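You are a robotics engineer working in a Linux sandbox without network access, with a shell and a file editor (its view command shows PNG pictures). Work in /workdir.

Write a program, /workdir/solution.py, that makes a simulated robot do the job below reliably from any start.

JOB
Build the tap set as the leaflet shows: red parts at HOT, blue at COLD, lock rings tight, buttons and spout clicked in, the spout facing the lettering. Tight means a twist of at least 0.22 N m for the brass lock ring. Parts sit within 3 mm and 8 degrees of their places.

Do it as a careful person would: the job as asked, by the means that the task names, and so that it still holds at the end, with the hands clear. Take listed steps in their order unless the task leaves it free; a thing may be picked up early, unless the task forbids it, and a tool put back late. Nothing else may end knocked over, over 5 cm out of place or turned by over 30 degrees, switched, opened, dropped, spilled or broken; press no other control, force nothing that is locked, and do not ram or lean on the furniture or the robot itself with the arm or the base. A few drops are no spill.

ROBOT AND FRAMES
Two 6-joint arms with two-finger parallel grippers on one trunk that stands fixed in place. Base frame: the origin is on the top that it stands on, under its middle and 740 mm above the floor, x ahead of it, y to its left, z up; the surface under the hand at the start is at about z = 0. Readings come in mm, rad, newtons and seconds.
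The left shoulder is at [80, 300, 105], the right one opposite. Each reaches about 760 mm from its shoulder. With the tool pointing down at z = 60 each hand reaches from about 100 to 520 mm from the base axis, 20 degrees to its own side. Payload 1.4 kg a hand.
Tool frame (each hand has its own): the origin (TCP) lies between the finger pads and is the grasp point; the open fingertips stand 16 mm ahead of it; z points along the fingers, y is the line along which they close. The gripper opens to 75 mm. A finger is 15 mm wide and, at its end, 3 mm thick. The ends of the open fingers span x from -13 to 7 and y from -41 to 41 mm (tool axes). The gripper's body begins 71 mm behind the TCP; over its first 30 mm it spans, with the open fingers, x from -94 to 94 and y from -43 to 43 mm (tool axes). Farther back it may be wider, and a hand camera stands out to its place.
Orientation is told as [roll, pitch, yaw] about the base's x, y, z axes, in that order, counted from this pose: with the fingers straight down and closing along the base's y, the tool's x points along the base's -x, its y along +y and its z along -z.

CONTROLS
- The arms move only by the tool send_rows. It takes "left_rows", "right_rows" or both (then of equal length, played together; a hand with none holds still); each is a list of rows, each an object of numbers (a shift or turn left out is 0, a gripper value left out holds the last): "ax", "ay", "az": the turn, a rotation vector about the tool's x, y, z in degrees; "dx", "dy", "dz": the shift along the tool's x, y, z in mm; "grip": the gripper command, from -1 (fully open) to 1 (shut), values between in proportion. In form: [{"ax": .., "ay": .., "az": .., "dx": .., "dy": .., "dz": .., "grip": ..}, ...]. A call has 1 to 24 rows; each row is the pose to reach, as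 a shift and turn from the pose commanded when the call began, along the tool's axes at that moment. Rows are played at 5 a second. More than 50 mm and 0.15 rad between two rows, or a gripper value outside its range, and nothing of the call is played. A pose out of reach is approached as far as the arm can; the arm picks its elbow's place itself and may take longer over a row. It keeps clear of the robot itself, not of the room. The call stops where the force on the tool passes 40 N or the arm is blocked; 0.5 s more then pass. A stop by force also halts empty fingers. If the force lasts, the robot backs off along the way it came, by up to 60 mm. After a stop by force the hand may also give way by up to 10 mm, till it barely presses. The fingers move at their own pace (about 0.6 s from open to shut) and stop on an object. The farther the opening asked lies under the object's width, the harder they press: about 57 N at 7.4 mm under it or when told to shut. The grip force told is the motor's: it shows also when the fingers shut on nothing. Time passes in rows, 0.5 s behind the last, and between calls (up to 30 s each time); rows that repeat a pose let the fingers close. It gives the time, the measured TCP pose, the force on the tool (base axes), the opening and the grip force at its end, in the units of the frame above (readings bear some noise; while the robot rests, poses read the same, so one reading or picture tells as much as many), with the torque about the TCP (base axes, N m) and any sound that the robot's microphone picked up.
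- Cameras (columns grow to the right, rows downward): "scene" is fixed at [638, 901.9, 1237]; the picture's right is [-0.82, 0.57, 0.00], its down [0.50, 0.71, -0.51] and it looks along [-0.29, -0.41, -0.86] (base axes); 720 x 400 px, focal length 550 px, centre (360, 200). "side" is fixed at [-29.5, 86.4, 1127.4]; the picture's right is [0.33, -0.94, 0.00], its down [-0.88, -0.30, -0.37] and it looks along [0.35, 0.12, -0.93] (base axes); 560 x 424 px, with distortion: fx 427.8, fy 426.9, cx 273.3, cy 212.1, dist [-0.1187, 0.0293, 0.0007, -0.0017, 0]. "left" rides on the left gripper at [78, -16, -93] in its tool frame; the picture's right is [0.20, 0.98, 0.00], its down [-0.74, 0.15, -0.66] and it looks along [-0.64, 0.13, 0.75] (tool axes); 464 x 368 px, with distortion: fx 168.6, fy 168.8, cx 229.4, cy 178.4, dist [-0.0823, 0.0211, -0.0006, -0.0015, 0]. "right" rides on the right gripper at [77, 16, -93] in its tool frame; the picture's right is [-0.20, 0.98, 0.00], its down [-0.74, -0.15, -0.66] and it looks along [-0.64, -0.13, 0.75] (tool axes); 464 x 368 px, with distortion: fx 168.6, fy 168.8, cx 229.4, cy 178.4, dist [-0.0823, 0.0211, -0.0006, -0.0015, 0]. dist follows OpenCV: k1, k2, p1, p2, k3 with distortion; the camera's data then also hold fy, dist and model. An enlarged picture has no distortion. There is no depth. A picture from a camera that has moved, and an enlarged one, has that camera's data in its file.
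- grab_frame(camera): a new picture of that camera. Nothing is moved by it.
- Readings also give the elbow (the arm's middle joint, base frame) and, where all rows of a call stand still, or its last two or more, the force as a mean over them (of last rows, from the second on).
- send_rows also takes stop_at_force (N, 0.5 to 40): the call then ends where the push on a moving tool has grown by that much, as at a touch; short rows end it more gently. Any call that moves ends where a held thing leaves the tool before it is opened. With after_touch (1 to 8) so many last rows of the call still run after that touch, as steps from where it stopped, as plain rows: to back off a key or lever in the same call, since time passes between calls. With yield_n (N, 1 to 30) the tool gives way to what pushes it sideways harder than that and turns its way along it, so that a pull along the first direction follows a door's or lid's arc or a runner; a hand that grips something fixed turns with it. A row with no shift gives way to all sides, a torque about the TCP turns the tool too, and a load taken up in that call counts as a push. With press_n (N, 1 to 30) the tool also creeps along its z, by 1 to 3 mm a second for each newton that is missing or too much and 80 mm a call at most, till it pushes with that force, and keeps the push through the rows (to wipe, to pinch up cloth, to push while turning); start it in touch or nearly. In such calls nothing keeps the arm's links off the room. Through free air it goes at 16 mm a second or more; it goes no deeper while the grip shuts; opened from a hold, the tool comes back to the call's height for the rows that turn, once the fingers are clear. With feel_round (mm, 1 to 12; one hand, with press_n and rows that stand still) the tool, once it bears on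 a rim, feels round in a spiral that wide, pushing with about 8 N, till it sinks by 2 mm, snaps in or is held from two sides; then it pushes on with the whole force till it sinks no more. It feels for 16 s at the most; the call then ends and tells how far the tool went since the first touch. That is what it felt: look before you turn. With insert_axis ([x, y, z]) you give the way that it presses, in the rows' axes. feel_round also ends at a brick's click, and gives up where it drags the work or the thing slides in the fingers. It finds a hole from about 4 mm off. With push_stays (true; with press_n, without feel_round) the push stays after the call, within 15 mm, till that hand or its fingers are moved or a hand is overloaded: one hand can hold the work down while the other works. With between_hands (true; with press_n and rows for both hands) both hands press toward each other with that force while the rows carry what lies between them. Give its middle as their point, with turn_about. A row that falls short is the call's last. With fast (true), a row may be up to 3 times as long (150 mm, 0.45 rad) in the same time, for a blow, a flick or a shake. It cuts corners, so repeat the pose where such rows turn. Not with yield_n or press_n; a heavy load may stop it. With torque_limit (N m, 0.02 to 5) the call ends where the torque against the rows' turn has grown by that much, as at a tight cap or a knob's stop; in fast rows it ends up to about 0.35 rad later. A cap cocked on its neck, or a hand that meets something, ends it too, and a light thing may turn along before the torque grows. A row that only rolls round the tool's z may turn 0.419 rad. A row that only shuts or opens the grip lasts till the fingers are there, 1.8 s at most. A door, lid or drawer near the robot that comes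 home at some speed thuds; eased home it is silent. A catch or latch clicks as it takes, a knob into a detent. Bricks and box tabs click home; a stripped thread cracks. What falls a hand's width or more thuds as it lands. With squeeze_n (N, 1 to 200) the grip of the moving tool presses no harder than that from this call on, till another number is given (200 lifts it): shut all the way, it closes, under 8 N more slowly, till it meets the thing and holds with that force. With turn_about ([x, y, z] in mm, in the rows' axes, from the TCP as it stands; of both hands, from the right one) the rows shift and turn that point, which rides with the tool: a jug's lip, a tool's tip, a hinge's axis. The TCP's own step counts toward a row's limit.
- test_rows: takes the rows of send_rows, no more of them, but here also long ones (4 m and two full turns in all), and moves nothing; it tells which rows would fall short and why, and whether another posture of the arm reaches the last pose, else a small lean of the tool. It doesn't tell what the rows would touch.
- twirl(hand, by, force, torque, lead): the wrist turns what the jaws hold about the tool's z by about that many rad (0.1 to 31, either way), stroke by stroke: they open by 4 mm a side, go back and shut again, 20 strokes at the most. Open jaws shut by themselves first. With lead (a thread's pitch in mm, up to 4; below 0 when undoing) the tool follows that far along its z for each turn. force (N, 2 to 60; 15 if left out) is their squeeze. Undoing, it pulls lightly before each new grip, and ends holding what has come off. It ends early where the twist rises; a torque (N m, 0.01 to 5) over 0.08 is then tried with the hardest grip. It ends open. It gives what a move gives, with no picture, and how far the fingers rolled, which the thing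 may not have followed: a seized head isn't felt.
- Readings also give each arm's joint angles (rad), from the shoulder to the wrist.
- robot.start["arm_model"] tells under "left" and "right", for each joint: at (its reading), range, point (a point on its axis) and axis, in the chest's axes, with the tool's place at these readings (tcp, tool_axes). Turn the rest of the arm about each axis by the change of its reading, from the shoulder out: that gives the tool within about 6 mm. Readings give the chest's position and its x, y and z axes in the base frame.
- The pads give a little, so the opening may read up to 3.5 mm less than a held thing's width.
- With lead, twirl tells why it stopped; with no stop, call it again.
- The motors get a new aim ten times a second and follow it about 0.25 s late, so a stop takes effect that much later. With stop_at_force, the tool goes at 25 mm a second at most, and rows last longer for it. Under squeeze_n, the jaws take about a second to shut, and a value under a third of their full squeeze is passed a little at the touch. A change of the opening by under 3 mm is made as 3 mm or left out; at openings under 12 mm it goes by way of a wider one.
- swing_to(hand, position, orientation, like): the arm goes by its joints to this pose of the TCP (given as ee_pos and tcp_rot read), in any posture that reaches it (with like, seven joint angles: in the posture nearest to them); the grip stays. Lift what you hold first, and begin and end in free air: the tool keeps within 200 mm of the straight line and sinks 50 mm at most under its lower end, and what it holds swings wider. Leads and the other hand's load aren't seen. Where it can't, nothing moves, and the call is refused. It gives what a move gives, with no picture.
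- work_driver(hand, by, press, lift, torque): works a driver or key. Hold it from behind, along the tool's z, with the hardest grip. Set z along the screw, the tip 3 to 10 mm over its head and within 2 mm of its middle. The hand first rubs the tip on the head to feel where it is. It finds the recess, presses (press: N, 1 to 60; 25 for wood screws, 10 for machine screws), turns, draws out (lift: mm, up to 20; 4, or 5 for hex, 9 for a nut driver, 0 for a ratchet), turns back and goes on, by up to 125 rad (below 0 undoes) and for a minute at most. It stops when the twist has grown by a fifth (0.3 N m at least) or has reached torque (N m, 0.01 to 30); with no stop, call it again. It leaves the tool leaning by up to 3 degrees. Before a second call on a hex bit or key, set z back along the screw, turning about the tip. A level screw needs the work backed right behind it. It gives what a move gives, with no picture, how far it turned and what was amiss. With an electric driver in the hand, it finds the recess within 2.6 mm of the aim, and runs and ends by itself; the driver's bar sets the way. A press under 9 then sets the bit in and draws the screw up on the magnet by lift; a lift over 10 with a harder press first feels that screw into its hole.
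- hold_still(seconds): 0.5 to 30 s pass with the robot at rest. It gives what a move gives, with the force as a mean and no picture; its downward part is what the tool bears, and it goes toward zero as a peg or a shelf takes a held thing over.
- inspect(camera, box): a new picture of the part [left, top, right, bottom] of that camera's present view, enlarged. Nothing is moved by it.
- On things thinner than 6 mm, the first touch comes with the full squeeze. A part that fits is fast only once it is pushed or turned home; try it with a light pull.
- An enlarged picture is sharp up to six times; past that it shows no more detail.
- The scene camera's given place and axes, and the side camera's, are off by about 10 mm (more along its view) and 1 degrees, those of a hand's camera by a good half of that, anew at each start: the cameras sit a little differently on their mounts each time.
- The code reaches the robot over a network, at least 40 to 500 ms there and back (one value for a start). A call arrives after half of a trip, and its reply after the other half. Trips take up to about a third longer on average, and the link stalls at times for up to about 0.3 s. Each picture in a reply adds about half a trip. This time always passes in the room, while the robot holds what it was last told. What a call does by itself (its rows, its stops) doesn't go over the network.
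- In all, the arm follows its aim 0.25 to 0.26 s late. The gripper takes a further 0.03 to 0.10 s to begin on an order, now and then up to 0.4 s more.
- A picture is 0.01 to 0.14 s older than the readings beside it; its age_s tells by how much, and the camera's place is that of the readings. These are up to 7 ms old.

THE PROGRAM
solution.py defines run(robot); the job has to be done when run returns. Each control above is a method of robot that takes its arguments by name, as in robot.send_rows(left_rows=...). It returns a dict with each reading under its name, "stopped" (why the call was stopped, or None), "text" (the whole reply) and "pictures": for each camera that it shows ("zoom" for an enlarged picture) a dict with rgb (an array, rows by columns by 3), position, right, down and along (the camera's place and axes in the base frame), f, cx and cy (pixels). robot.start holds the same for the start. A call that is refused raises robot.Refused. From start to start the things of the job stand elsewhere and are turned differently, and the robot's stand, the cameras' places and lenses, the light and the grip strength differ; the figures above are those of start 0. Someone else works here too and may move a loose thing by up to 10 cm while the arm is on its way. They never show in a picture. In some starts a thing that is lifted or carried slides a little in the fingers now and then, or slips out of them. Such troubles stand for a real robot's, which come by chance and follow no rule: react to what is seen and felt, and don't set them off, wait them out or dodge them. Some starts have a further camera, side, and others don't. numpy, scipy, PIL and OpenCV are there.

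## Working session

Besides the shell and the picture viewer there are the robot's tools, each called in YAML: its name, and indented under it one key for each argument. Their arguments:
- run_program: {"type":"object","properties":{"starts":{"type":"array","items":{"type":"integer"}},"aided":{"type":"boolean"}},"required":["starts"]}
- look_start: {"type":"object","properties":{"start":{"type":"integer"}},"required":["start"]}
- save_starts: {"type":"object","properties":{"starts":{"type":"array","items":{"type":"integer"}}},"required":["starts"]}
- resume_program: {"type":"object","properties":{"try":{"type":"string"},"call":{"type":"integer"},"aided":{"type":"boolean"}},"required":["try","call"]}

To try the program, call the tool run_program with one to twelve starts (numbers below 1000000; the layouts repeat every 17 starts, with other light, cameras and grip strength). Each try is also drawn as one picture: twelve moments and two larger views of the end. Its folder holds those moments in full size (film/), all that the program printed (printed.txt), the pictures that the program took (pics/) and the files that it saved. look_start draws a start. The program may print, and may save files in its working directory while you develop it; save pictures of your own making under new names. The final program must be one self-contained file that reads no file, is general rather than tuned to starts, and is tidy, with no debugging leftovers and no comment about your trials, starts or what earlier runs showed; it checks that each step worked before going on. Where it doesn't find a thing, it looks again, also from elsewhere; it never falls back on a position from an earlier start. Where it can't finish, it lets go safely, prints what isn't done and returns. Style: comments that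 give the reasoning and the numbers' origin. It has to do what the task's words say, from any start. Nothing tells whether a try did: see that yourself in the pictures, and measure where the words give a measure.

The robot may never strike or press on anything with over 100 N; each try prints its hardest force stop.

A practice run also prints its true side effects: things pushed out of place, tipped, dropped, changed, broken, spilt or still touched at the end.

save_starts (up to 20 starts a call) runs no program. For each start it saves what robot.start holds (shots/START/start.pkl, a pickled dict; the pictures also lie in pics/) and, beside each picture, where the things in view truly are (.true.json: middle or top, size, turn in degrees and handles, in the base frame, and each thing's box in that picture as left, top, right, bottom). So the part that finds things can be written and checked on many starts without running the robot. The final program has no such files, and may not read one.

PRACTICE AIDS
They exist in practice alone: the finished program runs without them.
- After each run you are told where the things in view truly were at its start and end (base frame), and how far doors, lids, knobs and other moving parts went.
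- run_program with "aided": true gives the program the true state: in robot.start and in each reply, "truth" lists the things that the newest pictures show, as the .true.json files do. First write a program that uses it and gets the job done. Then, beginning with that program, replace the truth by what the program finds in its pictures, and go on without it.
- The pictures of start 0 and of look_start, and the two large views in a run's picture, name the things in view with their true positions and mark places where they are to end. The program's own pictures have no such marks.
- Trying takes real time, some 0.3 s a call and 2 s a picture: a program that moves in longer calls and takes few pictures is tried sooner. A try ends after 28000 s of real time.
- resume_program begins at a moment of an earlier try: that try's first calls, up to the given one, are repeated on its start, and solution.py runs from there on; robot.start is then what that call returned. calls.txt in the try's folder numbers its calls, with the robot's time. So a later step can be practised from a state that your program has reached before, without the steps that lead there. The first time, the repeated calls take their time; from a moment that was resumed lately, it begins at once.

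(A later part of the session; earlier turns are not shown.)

```bash
cd /workdir && ls -la . src dev runs && wc -l src/*.py dev/*.py && cat src/a_core.py
```

```text
.:
total 44
drwxr-xr-x  9 agent agent 4096 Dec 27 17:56 .
drwxr-xr-x 22 root  root  4096 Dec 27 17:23 ..
drwxr-xr-x  3 agent agent 4096 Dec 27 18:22 dev
drwxr-xr-x  2 agent agent 4096 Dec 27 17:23 pics
drwxr-xr-x 24 agent agent 4096 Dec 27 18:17 runs
drwxr-xr-x 19 agent agent 4096 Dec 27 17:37 shots
-rw-r--r--  1 agent agent 1683 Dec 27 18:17 solution.py
drwxr-xr-x  2 agent agent 4096 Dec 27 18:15 src
drwxr-xr-x  3 agent agent 4096 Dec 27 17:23 start0
-rw-r--r--  1 agent agent  393 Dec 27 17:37 tru.py
drwxr-xr-x  2 agent agent 4096 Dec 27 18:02 view

dev:
total 296
drwxr-xr-x 3 agent agent  4096 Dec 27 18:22 .
drwxr-xr-x 9 agent agent  4096 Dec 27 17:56 ..
drwxr-xr-x 2 agent agent  4096 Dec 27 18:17 __pycache__
-rw-r--r-- 1 agent agent   127 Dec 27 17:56 build.py
-rw-r--r-- 1 agent agent  1849 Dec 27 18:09 bundle.py
-rw-r--r-- 1 agent agent 13480 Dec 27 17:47 cal1.pkl
-rw-r--r-- 1 agent agent  4992 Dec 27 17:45 cal1.py
-rw-r--r-- 1 agent agent  2221 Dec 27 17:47 cal2.py
-rw-r--r-- 1 agent agent  2374 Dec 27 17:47 cal3.py
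-rw-r--r-- 1 agent agent   593 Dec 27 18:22 dims.json
-rw-r--r-- 1 agent agent   593 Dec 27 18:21 dims.json.new
-rw-r--r-- 1 agent agent  1101 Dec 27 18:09 draw.py
-rw-r--r-- 1 agent agent  2739 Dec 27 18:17 exp.py
-rw-r--r-- 1 agent agent   165 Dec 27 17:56 fake.py
-rw-r--r-- 1 agent agent   566 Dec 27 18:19 geo.py
-rw-r--r-- 1 agent agent  2031 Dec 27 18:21 geo2.py
-rw-r--r-- 1 agent agent  1417 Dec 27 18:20 geo3.py
-rw-r--r-- 1 agent agent  1427 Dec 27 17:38 kin.py
-rw-r--r-- 1 agent agent  3164 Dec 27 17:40 lib0.py
-rw-r--r-- 1 agent agent 86596 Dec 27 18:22 lm.pkl
-rw-r--r-- 1 agent agent  1152 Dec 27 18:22 lm.py
-rw-r--r-- 1 agent agent  2442 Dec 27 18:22 lm2.py
-rw-r--r-- 1 agent agent   852 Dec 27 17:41 mont.py
-rw-r--r-- 1 agent agent  2976 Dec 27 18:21 parts0.py
-rw-r--r-- 1 agent agent  8122 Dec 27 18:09 t1.pkl
-rw-r--r-- 1 agent agent  1178 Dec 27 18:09 t1.py
-rw-r--r-- 1 agent agent  8284 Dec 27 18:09 t2.pkl
-rw-r--r-- 1 agent agent  1083 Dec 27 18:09 t2.py
-rw-r--r-- 1 agent agent   332 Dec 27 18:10 t3.pkl
-rw-r--r-- 1 agent agent  1123 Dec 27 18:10 t3.py
-rw-r--r-- 1 agent agent  1147 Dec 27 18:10 t4.py
-rw-r--r-- 1 agent agent  1593 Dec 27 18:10 t5.py
-rw-r--r-- 1 agent agent  1194 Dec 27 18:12 t6.py
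-rw-r--r-- 1 agent agent  1084 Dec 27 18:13 t7.py
-rw-r--r-- 1 agent agent  1361 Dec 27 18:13 t8.py
-rw-r--r-- 1 agent agent   984 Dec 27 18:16 t9.py
-rw-r--r-- 1 agent agent 37993 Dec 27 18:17 tap.py

runs:
total 96
drwxr-xr-x 24 agent agent 4096 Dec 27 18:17 .
drwxr-xr-x  9 agent agent 4096 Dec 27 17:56 ..
drwxr-xr-x  3 agent agent 4096 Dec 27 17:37 002_start2
drwxr-xr-x  4 agent agent 4096 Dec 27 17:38 003_start2
drwxr-xr-x  4 agent agent 4096 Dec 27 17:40 004_start2
drwxr-xr-x  4 agent agent 4096 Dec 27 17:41 005_start12
drwxr-xr-x  4 agent agent 4096 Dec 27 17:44 006_start12
drwxr-xr-x  4 agent agent 4096 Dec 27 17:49 007_start12
drwxr-xr-x  4 agent agent 4096 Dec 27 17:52 008_start12
drwxr-xr-x  4 agent agent 4096 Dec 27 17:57 009_start0
drwxr-xr-x  4 agent agent 4096 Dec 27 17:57 009_start1
drwxr-xr-x  4 agent agent 4096 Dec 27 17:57 009_start2
drwxr-xr-x  4 agent agent 4096 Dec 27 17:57 009_start3
drwxr-xr-x  4 agent agent 4096 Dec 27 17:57 009_start4
drwxr-xr-x  4 agent agent 4096 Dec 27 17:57 009_start5
drwxr-xr-x  4 agent agent 4096 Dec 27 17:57 009_start6
drwxr-xr-x  4 agent agent 4096 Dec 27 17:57 009_start7
drwxr-xr-x  4 agent agent 4096 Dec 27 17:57 009_start8
drwxr-xr-x  4 agent agent 4096 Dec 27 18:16 010_start0
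drwxr-xr-x  4 agent agent 4096 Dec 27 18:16 010_start12
drwxr-xr-x  4 agent agent 4096 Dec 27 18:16 010_start4
drwxr-xr-x  4 agent agent 4096 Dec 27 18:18 011_start1
drwxr-xr-x  4 agent agent 4096 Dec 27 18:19 011_start12
drwxr-xr-x  4 agent agent 4096 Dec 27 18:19 011_start5

src:
total 60
drwxr-xr-x 2 agent agent  4096 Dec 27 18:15 .
drwxr-xr-x 9 agent agent  4096 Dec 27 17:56 ..
-rw-r--r-- 1 agent agent 14546 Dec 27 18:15 a_core.py
-rw-r--r-- 1 agent agent  5530 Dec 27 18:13 b_shapes.py
-rw-r--r-- 1 agent agent  1255 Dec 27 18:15 b_things.py
-rw-r--r-- 1 agent agent  7654 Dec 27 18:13 c_fit.py
-rw-r--r-- 1 agent agent  1264 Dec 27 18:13 d_colour.py
-rw-r--r-- 1 agent agent  4105 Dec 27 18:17 e_room.py
-rw-r--r-- 1 agent agent  3627 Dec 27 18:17 f_calib.py
   341 src/a_core.py
    99 src/b_shapes.py
    25 src/b_things.py
   144 src/c_fit.py
    23 src/d_colour.py
    74 src/e_room.py
    68 src/f_calib.py
     2 dev/build.py
    28 dev/bundle.py
    85 dev/cal1.py
    38 dev/cal2.py
    33 dev/cal3.py
    18 dev/draw.py
    49 dev/exp.py
     4 dev/fake.py
    16 dev/geo.py
    29 dev/geo2.py
    20 dev/geo3.py
    30 dev/kin.py
    55 dev/lib0.py
    20 dev/lm.py
    25 dev/lm2.py
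    17 dev/mont.py
    42 dev/parts0.py
    23 dev/t1.py
    24 dev/t2.py
    18 dev/t3.py
    21 dev/t4.py
    30 dev/t5.py
    18 dev/t6.py
    20 dev/t7.py
    26 dev/t8.py
    16 dev/t9.py
   786 dev/tap.py
  2267 total
import functools
import itertools

import cv2
import numpy as np
from scipy.optimize import least_squares
from scipy.spatial.transform import Rotation

# ----------------------------------------------------------------------------------------------
# Poses: 4 x 4 matrices, in mm. Most helpers also take stacks of them.
# ----------------------------------------------------------------------------------------------

DOWN = np.diag([-1.0, 1.0, -1.0, 1.0])      # the tool at roll = pitch = yaw = 0


def shift(x=0.0, y=0.0, z=0.0):
    x, y, z = np.broadcast_arrays(x, y, z)
    T = np.tile(np.eye(4), x.shape + (1, 1))
    T[..., 0, 3], T[..., 1, 3], T[..., 2, 3] = x, y, z
    return T


def turn(axis, degrees):
    a = np.radians(degrees)
    i, j = {'x': (1, 2), 'y': (2, 0), 'z': (0, 1)}[axis]
    T = np.tile(np.eye(4), np.shape(a) + (1, 1))
    T[..., i, i] = T[..., j, j] = np.cos(a)
    T[..., j, i], T[..., i, j] = np.sin(a), -np.sin(a)
    return T


def step(v):
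    """The pose for a shift v[:3] in mm and a rotation vector v[3:] in degrees."""
    T = shift(*v[:3])
    T[:3, :3] = Rotation.from_rotvec(np.radians(v[3:])).as_matrix()
    return T


def gap(A, B):
    """The step that leads from A to B, along A's axes."""
    D = inv(A) @ B
    return np.concatenate([D[..., :3, 3], Rotation.from_matrix(D[..., :3, :3]).as_rotvec(degrees=True)], axis=-1)


def lever(B):
    """The matrix that turns a small step of a pose A into the step of the pose A @ B."""
    return np.array([gap(B, step(v) @ B) for v in 0.01 * np.eye(6)]).T / 0.01


def carry(T, points):
    return np.asarray(points, float) @ np.swapaxes(T[..., :3, :3], -1, -2) + (
        T[..., None, :3, 3] if T.ndim > 2 else T[:3, 3])


def unit(v):
    return v / (norm(v, axis=-1, keepdims=True) + 1e-12)


def heading(v):
    return np.degrees(np.arctan2(v[..., 1], v[..., 0]))


def wrap(degrees, period=360.0):
    return (degrees + period / 2) % period - period / 2


def angle(a, b):
    return np.degrees(np.arccos(np.clip(np.sum(unit(a) * unit(b), axis=-1), -1, 1)))


def line(A, B, stride=25.0, twist=6.0):
    """Poses on the straight way from A (left out) to B, at most stride mm or twist degrees apart."""
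    d = gap(A, B)
    n = int(max(1, np.ceil(norm(d[:3]) / stride), np.ceil(norm(d[3:]) / twist)))
    return np.array([A @ step(d * k / n) for k in range(1, n + 1)])


def tool_at(point, facing, lean=0.0):
    """The tool with its fingers leaning from straight down toward the heading 'facing'."""
    point = np.asarray(point, float)
    return shift(*np.moveaxis(point, -1, 0)) @ turn('z', facing) @ turn('y', -np.asarray(lean)) @ DOWN


inv = np.linalg.inv
norm = np.linalg.norm
UP = np.array([0.0, 0.0, 1.0])


class Trouble(Exception):
    """A step did not work; the text says what was seen or felt."""


# ----------------------------------------------------------------------------------------------
# Pictures
# ----------------------------------------------------------------------------------------------

def camera_pose(picture):
    T = shift(*picture['position'])
    T[:3, :3] = Rotation.from_matrix(np.c_[picture['right'], picture['down'], picture['along']]).as_matrix()
    return T


class View:
    """A picture. That of a hand's camera keeps the arm's reading, so its place follows the calibration."""

    def __init__(self, picture, arm=None):
        self.rgb = picture['rgb']
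        self.size = np.array(self.rgb.shape[1::-1])
        self.focal = np.array([picture['f'], picture.get('fy', picture['f'])])
        self.centre = np.array([picture['cx'], picture['cy']])
        self.dist = np.array(picture.get('dist', np.zeros(5)), float)
        self.arm, self.pose = arm, camera_pose(picture)
        if arm:
            self.read = self.pose @ inv(arm.told_mount)
            self.opening = arm.opening
            self.update()

    def update(self):
        self.hand = self.arm.true_pose(self.read)
        self.pose = self.hand @ self.arm.mount

    @property
    def eye(self):
        return self.pose[:3, 3]

    def project(self, points):
        """Pixels of points in the base frame; far outside the picture for those out of view."""
        X = (points - self.eye) @ self.pose[:3, :3]
        xy = X[..., :2] / np.maximum(X[..., 2:], 1e-3)
        r2 = np.sum(xy * xy, axis=-1, keepdims=True)
        xy = np.where(r2 < 6.0, xy, 50.0)       # the lens formula folds back beyond the field of view
        if self.dist.any():
            k1, k2, p1, p2, k3 = self.dist
            r2, x, y = np.minimum(r2, 6.0), xy[..., :1], xy[..., 1:]
            xy = xy * (1 + r2 * (k1 + r2 * (k2 + r2 * k3))) + np.concatenate(
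                [2 * p1 * x * y + p2 * (r2 + 2 * x * x), p1 * (r2 + 2 * y * y) + 2 * p2 * x * y], axis=-1)
        return xy * self.focal + self.centre

    def inside(self, pixels, border=3):
        return np.all((pixels >= border) & (pixels <= self.size - 1 - border), axis=-1)

    def rays(self, pixels):
        pixels = np.asarray(pixels, float)
        xy = ((pixels - self.centre) / self.focal).reshape(-1, 1, 2)
        if self.dist.any():
            xy = cv2.undistortPointsIter(xy, np.eye(3), self.dist, None, None, (cv2.TERM_CRITERIA_COUNT, 20, 0))
        d = np.c_[xy.reshape(-1, 2), np.ones(len(xy))] @ self.pose[:3, :3].T
        return unit(d).reshape(pixels.shape[:-1] + (3,))

    def at_height(self, pixels, z):
        d = self.rays(pixels)
        return self.eye + d * ((z - self.eye[2]) / np.minimum(d[..., 2:], -1e-3))

    def own(self):
        """The hand's own parts in this view, as (shape, pose)."""
        return hand_parts(self.hand, self.opening)

    def scale(self, point):
        """Pixels a millimetre at this point."""
        return self.focal[0] / max((point - self.eye) @ self.pose[:3, 2], 10.0)


# ----------------------------------------------------------------------------------------------
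# The arms
# ----------------------------------------------------------------------------------------------

class Link:
    """The robot, with the newest of all its readings."""

    def __init__(self, robot):
        self.robot, self.readings = robot, dict(robot.start)

    def call(self, control, **arguments):
        reply = getattr(self.robot, control)(**arguments)
        self.readings.update(reply)
        return reply


class Arm:
    """Kinematics, calibration and moves of one arm. Poses are true ones unless they are called 'read'.

    Joint angles, in degrees, are: heading, shoulder, elbow, wrist pitch, wrist swing, wrist roll.
    """

    def __init__(self, link, name):
        self.link, self.name = link, name
        start = link.robot.start
        model = start['arm_model'][name]
        used = [i for i, (low, high) in enumerate(model['range']) if high > low]
        points = np.array(model['point'])[used] + start['chest position']
        axes = unit(np.array(model['axis'])[used])
        tool = shift(*(np.array(model['tcp']) + start['chest position']))
        tool[:3, :3] = Rotation.from_matrix(np.array(model['tool_axes']).T).as_matrix()
        # The last two axes meet in the wrist's centre, so the joints can be solved in closed form.
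        wrist = points[4] + axes[4] * ((points[5] - points[4]) @ axes[4])
        self.base = np.r_[points[0][:2], points[1][2]]
        self.shoulder = norm(points[1] - self.base)
        self.links = [norm(points[2] - points[1]), norm(points[3] - points[2]), norm(wrist - points[3])]
        self.wrist = carry(inv(tool), wrist)
        at = self.joints(tool)
        sense = np.sign(np.sum(self.chain(at)[2] * axes, axis=1))
        room = np.degrees(np.array(model['range'])[used] - np.array(model['at'])[used, None])
        self.limits = np.sort(at[:, None] + sense[:, None] * room, axis=1)
        self.side = np.sign(self.base[1])
        self.command = self.read
        self.told_mount = inv(self.read) @ camera_pose(start['pictures'][name])
        self.set_errors(np.zeros(16))

    # -- kinematics

    def chain(self, q):
        """The tool's pose, and a point on each joint's axis and that axis."""
        q = np.moveaxis(np.asarray(q, float), -1, 0)
        frames = [shift(*self.base) @ turn('z', q[0])]
        frames.append(frames[-1] @ shift(x=self.shoulder) @ turn('y', q[1]))
        frames.append(frames[-1] @ shift(z=self.links[0]) @ turn('y', q[2]))
        frames.append(frames[-1] @ shift(z=self.links[1]) @ turn('y', q[3]))
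        frames.append(frames[-1] @ shift(z=self.links[2]) @ turn('x', q[4]))
        frames.append(frames[-1] @ turn('z', q[5]))
        points = np.stack([f[..., :3, 3] for f in frames], axis=-2)
        axes = np.stack([f[..., :3, k] for f, k in zip(frames, (2, 1, 1, 1, 0, 2))], axis=-2)
        return frames[-1] @ shift(*-self.wrist), points, axes

    def joints(self, T):
        """The joint angles for a pose, elbow up; NaN beyond the arm's length."""
        centre = T[..., :3, :3] @ self.wrist + T[..., :3, 3] - self.base
        first = heading(centre)
        R = turn('z', -first) @ T
        pitch = np.arctan2(R[..., 0, 2], R[..., 2, 2]) % (2 * np.pi)
        swing = -np.arcsin(np.clip(R[..., 1, 2], -1, 1))
        roll = np.arctan2(R[..., 1, 0], R[..., 1, 1])
        upper, fore, hand = self.links
        out = norm(centre[..., :2], axis=-1) - self.shoulder - hand * np.sin(pitch)
        high = centre[..., 2] - hand * np.cos(pitch)
        with np.errstate(invalid='ignore'):
            elbow = np.arccos((out ** 2 + high ** 2 - upper ** 2 - fore ** 2) / (2 * upper * fore))
        shoulder = np.arctan2(out, high) - np.arctan2(fore * np.sin(elbow), upper + fore * np.cos(elbow))
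        rest = np.degrees([shoulder, elbow, pitch - shoulder - elbow, swing, roll])
        return np.stack([first, *rest], axis=-1)

    def room(self, T):
        """Degrees that the motor nearest to its end has left in this true pose; below 0 out of reach."""
        q = self.joints(T)
        q = q - self.joint_errors(q)
        return np.nan_to_num(np.minimum(q - self.limits[:, 0], self.limits[:, 1] - q).min(axis=-1), nan=-90.0)

    # -- calibration

    def set_errors(self, errors):
        """Six of the camera's mount, the six motors' zeros, and the give of four joints under weight."""
        self.errors = errors
        self.mount = self.told_mount @ step(errors[:6])

    def joint_errors(self, q):
        # A joint gives in proportion to the weight's lever about it. The masses (kg) of upper arm,
        # forearm, wrist and gripper are rough: their scale goes into the fitted give (degrees a N m).
        tool, points, axes = self.chain(q)
        masses = ((1.2, (points[..., 1, :] + points[..., 2, :]) / 2, 2), (1.0, (points[..., 2, :] + points[..., 3, :]) / 2, 3),
                  (0.4, points[..., 4, :], 4), (0.9, points[..., 5, :] + 70 * tool[..., :3, 2], 6))
        torque = np.zeros(np.shape(q))
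        for kg, centre, carried_by in masses:
            lever = np.cross(centre[..., None, :] - points, -UP)
            torque += kg * 9.81e-3 * np.sum(lever * axes, axis=-1) * (np.arange(6) < carried_by)
        return self.errors[6:12] + np.r_[0, self.errors[12:16], 0] * torque

    def true_pose(self, read):
        q = self.joints(read)
        return self.chain(q + self.joint_errors(q))[0]

    def read_pose(self, true):
        q = self.joints(true)
        return self.chain(q - self.joint_errors(q - self.joint_errors(q)))[0]

    # -- readings

    @property
    def read(self):
        readings = self.link.readings
        T = shift(*readings[self.name + '_ee_pos'])
        T[:3, :3] = Rotation.from_euler('xyz', readings[self.name + '_tcp_rot']).as_matrix()
        return T @ DOWN

    @property
    def pose(self):
        return self.true_pose(self.read)

    @property
    def opening(self):
        return self.link.readings[self.name + '_opening']

    def lens(self, pose=None):
        """A view for working out pixels only: that of the camera with the hand in this pose."""
        view = View(self.link.robot.start['pictures'][self.name])
        view.pose = (self.pose if pose is None else pose) @ self.mount
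        return view

    def look(self):
        return View(self.link.call('grab_frame', camera=self.name)['pictures'][self.name], self)

    def zoom(self, box):
        reply = self.link.call('inspect', camera=self.name, box=[int(round(v)) for v in np.clip(box, 0, np.tile(self.lens().size, 2))])
        return View(reply['pictures']['zoom'], self)

    # -- moves

    def play(self, reads, **options):
        """Command these read poses, one a row. Returns the last reply; a stop ends the rows."""
        for first in range(0, len(reads), 24):
            part = reads[first:first + 24]
            rows = [dict(zip(('dx', 'dy', 'dz', 'ax', 'ay', 'az'), map(float, gap(self.command, T)))) for T in part]
            reply = self.link.call('send_rows', **{self.name + '_rows': rows}, **options)
            self.command = part[-1]
            if reply['stopped'] or any('out of reach' in key for key in reply):
                self.command = self.read
                raise Trouble('the %s arm stopped: %s' % (self.name, reply['stopped'] or 'out of reach'))
        return reply

    def follow(self, poses, rest=2):
        """Go through true poses, then let the soft joints come to rest for some rows."""
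        reads, last = [], self.command
        for T in self.read_pose(np.asarray(poses)):
            reads.extend(line(last, T, 45.0, 8.0))      # a row may be 50 mm and 8.6 degrees long
            last = T
        return self.play(reads + [last] * rest)

    def joint_way(self, A, B, stride=35.0):
        """Poses from A to B with all joints turning evenly, which stays within their ranges."""
        a, b = self.joints(A), self.joints(B)
        coarse = self.chain(np.linspace(a, b, 6))[0]
        length = sum(max(norm(d[:3]) / stride, norm(d[3:]) / 7.0) for d in map(gap, coarse[:-1], coarse[1:]))
        return self.chain(np.linspace(a, b, int(length) + 2)[1:])[0]

    def set_grip(self, opening, **options):
        row = {'grip': float(np.clip(1 - 2 * opening / 75.0, -1, 1))}
        return self.link.call('send_rows', **{self.name + '_rows': [row, row]}, **options)

    def around(self, facing, reach, z, lean, spin=0.0):
        """A pose given from this arm's base; headings count toward the arm's own side."""
        a = np.radians(facing * self.side)
        point = [self.base[0] + reach * np.cos(a), self.base[1] + reach * np.sin(a), z]
        return tool_at(point, (facing + spin) * self.side, lean)
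```

```bash
cd /workdir && cat src/b_shapes.py src/b_things.py
```

```text
# ----------------------------------------------------------------------------------------------
# Shapes
# ----------------------------------------------------------------------------------------------

TABLE, CREAM, WOOD, BRASS, GOLD, CHROME, RED, BLUE, DARK = range(9)


class Shape:
    """A surface of quadrilaterals, made of skins. A skin is a stack of rings of corners, each ring
    counterclockwise seen from the next, with the material of each band between two rings."""

    def __init__(self, *skins):
        self.skins = skins
        quads, materials, ends, sides = [], [], [], []
        for rings, paint in skins:
            after = np.roll(rings, -1, axis=1)
            index = sum(map(len, quads)) + np.arange(rings[1:, :, 0].size).reshape(len(rings) - 1, -1)
            quads.append(np.stack([rings[:-1], after[:-1], after[1:], rings[1:]], axis=2).reshape(-1, 4, 3))
            materials.append(np.repeat(np.broadcast_to(paint, len(index)), index.shape[1]))
            ends += [np.stack(pair, axis=2).reshape(-1, 2, 3) for pair in ((rings[1:-1], after[1:-1]), (rings[:-1], rings[1:]))]
            sides += [np.stack(pair, axis=2).reshape(-1, 2) for pair in ((index[:-1], index[1:]), (np.roll(index, 1, axis=1), index))]
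        self.quads, self.materials, self.ends, self.sides = map(np.concatenate, (quads, materials, ends, sides))
        across = np.cross(self.quads[:, 2] - self.quads[:, 0], self.quads[:, 3] - self.quads[:, 1])
        self.areas, self.normals, self.middles = norm(across, axis=1) / 2, unit(across), self.quads.mean(axis=1)
        one, other = self.sides.T
        self.sharp = (angle(self.normals[one], self.normals[other]) > 28) | (self.materials[one] != self.materials[other])
        self.sharp &= (self.materials[one] != DARK) | (self.materials[other] != DARK)      # these creases do not show
        corners = self.quads.reshape(-1, 3)
        self.low, self.high = corners.min(axis=0), corners.max(axis=0)
        self.middle, self.radius = (self.low + self.high) / 2, norm(self.high - self.low) / 2

    def __add__(self, other):
        return Shape(*self.skins, *other.skins)

    def moved(self, T):
        order = 1 if np.linalg.det(T) > 0 else -1
        return Shape(*((carry(T, rings[:, ::order]), paint) for rings, paint in self.skins))

    def facing(self, eye):
        return np.sum((eye - self.middles) * self.normals, axis=1) > 0

    def hides(self, eye, points):
        """Which points lie behind the surface, seen from the eye."""
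        hidden = np.zeros(len(points), bool)
        rays = points - eye
        rays = rays - 0.6 * unit(rays)      # a point must not be hidden by the face that it lies on
        near = norm(np.cross(unit(rays), self.middle - eye), axis=1) < self.radius
        quads = self.quads[self.facing(eye)] - eye
        if near.any() and len(quads):
            # A ray meets a face where it is a sum of the rays to its corners with no negative share.
            walls = np.cross(np.roll(quads, -1, axis=1), quads)
            within = np.all(walls.astype(np.float32) @ rays[near].T.astype(np.float32) >= 0, axis=1)
            normals = self.normals[self.facing(eye)]
            behind = normals @ rays[near].T < np.sum(normals * quads.mean(axis=1), axis=1)[:, None]
            hidden[near] = np.any(within & behind, axis=0)
        return hidden

    def edges(self, eye, spacing):
        """Marks on the outline and the creases in sight: the number of the edge and the place along it."""
        front = self.facing(eye)[self.sides]
        chosen = np.flatnonzero((front[:, 0] != front[:, 1]) | (front[:, 0] & self.sharp))
        a, b = np.moveaxis(self.ends[chosen], 1, 0)
        lengths = norm(np.cross(b - a, unit(a - eye)), axis=1)
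        total = np.cumsum(lengths)
        places = np.arange(spacing / 2, total[-1], spacing)
        k = np.searchsorted(total, places)
        numbers, along = chosen[k], 1 - (total[k] - places) / lengths[k]
        seen = ~self.hides(eye, self.marks(numbers, along)[0])
        return numbers[seen], along[seen]

    def marks(self, numbers, along):
        a, b = np.moveaxis(self.ends[numbers], 1, 0)
        return a + (b - a) * along[:, None], unit(b - a)

    def scatter(self, count):
        """Points spread evenly over the surface, with the number of the face that each lies on."""
        total = np.cumsum(self.areas)
        faces = np.searchsorted(total, (np.arange(count) + 0.5) * total[-1] / count)
        u, v = (np.arange(count)[:, None] * [0.7549, 0.5698] % 1).T[..., None]      # an even 2-D sequence
        a, b, c, d = np.moveaxis(self.quads[faces], 1, 0)
        return (a + (b - a) * u) * (1 - v) + (d + (c - d) * u) * v, faces


def lathe(outline, paint, corners=40):
    """A turned body, from its (radius, height) outline drawn upward on the outside."""
    a = np.arange(corners) * 2 * np.pi / corners
    r, z = np.array(outline, float).T[..., None]
    return Shape((np.stack([r * np.cos(a), r * np.sin(a), z + 0 * a], axis=-1), paint))


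def prism(sections, paint):
    """A body with flat sides, from its (x from, x to, y from, y to, z) sections, closed at both ends."""
    rings = [[(x0, y0, z), (x1, y0, z), (x1, y1, z), (x0, y1, z)] for x0, x1, y0, y1, z in sections]
    caps = [np.tile(np.mean(ring, axis=0), (4, 1)) for ring in (rings[0], rings[-1])]
    return Shape((np.array([caps[0], *rings, caps[1]], float), paint))


def block(x0, x1, y0, y1, z0, z1, paint):
    return prism([(x0, x1, y0, y1, z0), (x0, x1, y0, y1, z1)], paint)
# The finger's sections from its root to its tip, for the finger on the +y side with its pad at y = 0.
FINGER = [(-72, 9, 3.2, 29, -66), (-62, 7.8, 2.5, 22.6, -55), (-25.8, 7.4, -0.4, 6.3, -15.2), (-7.1, 7.7, -0.4, 1.75, 9.7),
          (-4, 5.5, -0.4, 1.7, 11.7)]
MIRROR = np.diag([1.0, -1.0, 1.0, 1.0])
BODY = block(-92, 12, -43, 43, -130, -68, DARK)
CAMERA = block(55, 96, -35, 35, -125, -74, DARK)
WRIST = block(-90, 2, -45, 45, -215, -130, DARK)


@functools.lru_cache(64)
def fingers(opening, sections=5):
    finger = prism(FINGER[-sections:], DARK).moved(shift(y=opening / 2))
    return finger + finger.moved(MIRROR)


def hand_parts(hand, opening):
    return [(fingers(round(opening, 1)), hand), (BODY, hand)]


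# The deck's frame: the origin on its top at the middle seat, x away from the lettering, y toward HOT.
DECK_HEIGHT, SEAT_HEIGHT, SEAT_PITCH = 55.0, 12.8, 100.0
SEAT = lathe([(9.5, 0), (13.55, 0), (13.55, SEAT_HEIGHT), (9.5, SEAT_HEIGHT), (9.5, 0)], BRASS)
DECK = (block(-58.1, 49.5, -159.8, 159.8, -17.4, 0, CREAM) + block(-58.1, 49.5, -159.8, -142, -DECK_HEIGHT, -17.4, CREAM)
        + block(-58.1, 49.5, 142, 159.8, -DECK_HEIGHT, -17.4, CREAM)
        + SEAT.moved(shift(y=-SEAT_PITCH)) + SEAT + SEAT.moved(shift(y=SEAT_PITCH)))
```

```bash
cd /workdir && cat src/c_fit.py src/d_colour.py
```

```text
# ----------------------------------------------------------------------------------------------
# Fitting a shape to the edges in pictures
# ----------------------------------------------------------------------------------------------

def slopes(view):
    """The picture's change along its columns and rows, in lightness and two colour channels."""
    if not hasattr(view, 'slopes'):
        lab = cv2.cvtColor(view.rgb.astype(np.float32) / 255, cv2.COLOR_RGB2Lab)
        lab = cv2.GaussianBlur(lab, (0, 0), 0.9)
        view.slopes = [cv2.Sobel(lab, cv2.CV_32F, dx, 1 - dx, ksize=3) / 8 for dx in (1, 0)]
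        view.grain = np.median(norm(view.slopes[0][::3, ::3], axis=-1))
    return view.slopes


def sample(image, pixels):
    flat = pixels.reshape(-1, 1, 2).astype(np.float32)
    parts = [cv2.remap(image, flat[k:k + 30000], None, cv2.INTER_LINEAR) for k in range(0, len(flat), 30000)]
    return np.concatenate(parts).reshape(pixels.shape[:-1] + image.shape[2:])


def contrast(view, pixels, normals):
    """From 0 to 1: how clearly an edge with this normal runs through these pixels."""
    gx, gy = (sample(g, pixels) for g in slopes(view))
    nx, ny = normals[..., :1], normals[..., 1:]
    across, along = norm(gx * nx + gy * ny, axis=-1), norm(gy * nx - gx * ny, axis=-1)
    clear = np.maximum(across - along - 1.5 * view.grain, 0)
    return clear / (clear + 2.0), across      # 2 Lab units a pixel: a weak but plain edge


def in_sight(view, points, others):
    """Which points lie in the picture and behind none of the others, given as (shape, pose)."""
    seen = view.inside(view.project(points))
    for shape, pose in others:
        back = inv(pose)
        seen[seen] = ~shape.hides(carry(back, view.eye), carry(back, points[seen]))
    return seen


def edge_normals(view, points, tangents):
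    pixels = view.project(points)
    t = unit(view.project(points + 0.1 * tangents) - pixels)
    return pixels, np.stack([-t[..., 1], t[..., 0]], axis=-1)


class Marks:
    """A shape's edges as one view should show them, and the picture's edges near each of them."""

    def __init__(self, shape, pose, view, reach, others=()):
        self.view = view
        spacing = max(2.5 / view.scale(carry(pose, shape.middle)), shape.radius / 45)
        numbers, along = shape.edges(carry(inv(pose), view.eye), spacing)
        seen = in_sight(view, carry(pose, shape.marks(numbers, along)[0]), others)
        self.numbers, self.along, self.spacing = numbers[seen], along[seen], spacing
        self.points, tangents = shape.marks(self.numbers, self.along)
        world = carry(pose, self.points)
        self.pixels, self.normals = edge_normals(view, world, tangents @ pose[:3, :3].T)
        self.scale = view.focal[0] / ((world - view.eye) @ view.pose[:3, 2])      # pixels a millimetre
        self.spread = np.hypot(reach * self.scale, 0.6)[:, None]
        self.offsets = self.strength = np.zeros((0, 1))
        if seen.any():
            span = min(3 * self.spread.max(), 40.0)
            steps = np.arange(-span, span, 0.7)
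            clear, slope = contrast(view, self.pixels[:, None] + steps[:, None] * self.normals[:, None], self.normals[:, None])
            a, b, c = slope[:, :-2], slope[:, 1:-1], slope[:, 2:]
            self.offsets = steps[1:-1] + 0.7 * np.clip((a - c) / np.minimum(2 * (a - 2 * b + c), -1e-6), -0.5, 0.5)
            self.strength = np.where((b > a) & (b >= c), clear[:, 1:-1], 0)

    def moves(self, pose, points=None):
        """How far each mark crosses its edge, in pixels, when the shape takes this pose."""
        world = carry(pose, self.points if points is None else points)
        return np.sum((self.view.project(world) - self.pixels) * self.normals, axis=-1)

    def match(self, moves):
        """For each mark the mean offset of the edges near it, and from 0 to 1 how sure that match is."""
        weights = self.strength * np.exp(-0.5 * ((self.offsets - moves[:, None]) / self.spread) ** 2)
        total = weights.sum(axis=1)
        return (weights * self.offsets).sum(axis=1) / (total + 1e-9), total / (total + 0.15)

    @property
    def weights(self):
        # Marks within some 3 mm share their errors: 0.1 mm of the shape and 0.4 pixels of the picture.
        return min(self.spacing / 3, 1) / ((0.1 * self.scale) ** 2 + 0.4 ** 2)


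class Fit:
    """The pose in which a shape's edges lie on those of the pictures, near a guess.

    slack gives the guess's errors (3 mm and 3 degrees along the shape's own axes, or a 6 x 6 matrix of
    their inverse covariance); reaches the distances in mm over which edges are matched, pass by pass.
    """

    def __init__(self, shape, guess, views, slack, reaches=(1.5, 0.8, 0.4, 0.2), others=(), past_hand=True):
        prior = np.diag(1 / np.square(slack)) if np.ndim(slack) == 1 else slack
        nudges = np.array([step(v) for v in 0.05 * np.eye(6)])
        self.pose = guess
        for reach in reaches:
            self.marks = [Marks(shape, self.pose, view, reach, [*others, *view.own() * past_hand]) for view in views]
            jacobians = [m.moves(self.pose @ nudges).T / 0.05 for m in self.marks]
            x, back = np.zeros(6), gap(self.pose, guess)
            for _ in range(6):
                self.information, pull, hits = np.zeros((6, 6)), prior @ back, []
                for m, J in zip(self.marks, jacobians):
                    offsets, sure = m.match(J @ x)
                    weighted = J.T * sure * m.weights
                    self.information += weighted @ J
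                    pull += weighted @ offsets
                    hits.append(sure)
                x = np.linalg.solve(self.information + prior, pull)
            self.pose = self.pose @ step(x)
        hits = np.concatenate(hits)
        self.count, self.quality = len(hits), hits.sum() / (len(hits) + 5)
        self.errors = np.sqrt(np.diag(inv(self.information + prior)))


def edge_scores(shape, pose, offsets, view, tolerance, others=()):
    """For each shift of the pose (mm, base axes): the mean contrast within a tolerance (mm) of its edges."""
    scale = view.scale(carry(pose, shape.middle))
    points, tangents = shape.marks(*shape.edges(carry(inv(pose), view.eye), max(3 / scale, shape.radius / 20)))
    seen = in_sight(view, carry(pose, points), others)
    points = carry(pose, points[seen])
    normals = edge_normals(view, points, tangents[seen] @ pose[:3, :3].T)[1]
    sectors = np.round(heading(normals) / 22.5).astype(int) % 8
    pixels = view.project(points + offsets[:, None])
    column, row = np.moveaxis(np.clip(np.round(pixels), 0, view.size - 1).astype(int), -1, 0)
    values = edge_maps(view, int(min(tolerance * scale, 12)))[sectors, row, column] * view.inside(pixels)
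    return values.sum(axis=1) / (len(points) + 5)


def edge_maps(view, radius):
    """For eight directions of an edge, the best contrast within this many pixels."""
    maps = view.__dict__.setdefault('edge_maps', {})
    if 0 not in maps:
        pixels = np.stack(np.meshgrid(*map(np.arange, view.size)), axis=-1)
        normals = turn('z', np.arange(8) * 22.5)[:, :2, 0].astype(np.float32)
        maps[0] = np.array([contrast(view, pixels, normal)[0] for normal in normals])
    if radius not in maps:
        disc = cv2.getStructuringElement(cv2.MORPH_ELLIPSE, (2 * radius + 1,) * 2)
        maps[radius] = np.array([cv2.dilate(m, disc) for m in maps[0]])
    return maps[radius]


def grid(*spans):
    """All combinations of the values from -extent to extent, for each (extent, spacing)."""
    return np.array(list(itertools.product(*(np.arange(-(e // s), e // s + 1) * s for e, s in spans))), float)
# ----------------------------------------------------------------------------------------------
# Colours
# ----------------------------------------------------------------------------------------------

def tints(view):
    """Warmth (red against blue) and greenness of each pixel, as logarithms, so shade has no effect."""
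    if not hasattr(view, 'tints'):
        r, g, b = np.moveaxis(np.log(cv2.GaussianBlur(view.rgb.astype(np.float32), (0, 0), 0.8) + 8), -1, 0)
        view.tints = np.stack([r - b, g - (r + b) / 2], axis=-1)
    return view.tints


def blobs(view, mask, z):
    """The patches of a mask: their middles (base frame) if they lie at height z, and their widths in mm."""
    count, labels, stats, middles = cv2.connectedComponentsWithStats(mask.astype(np.uint8))
    keep = (stats[:, cv2.CC_STAT_AREA] >= 6) & (np.arange(count) > 0)
    if not keep.any():
        return np.zeros((0, 3)), np.zeros(0)
    places = view.at_height(middles[keep], z)
    depth = (places - view.eye) @ view.pose[:3, 2]
    # Toward the picture's rim a pixel covers less of a thing than at its centre.
    areas = stats[keep, cv2.CC_STAT_AREA] * (depth / view.focal[0]) ** 2 * depth / norm(places - view.eye, axis=1)
    return places, np.sqrt(areas * 4 / np.pi)
```

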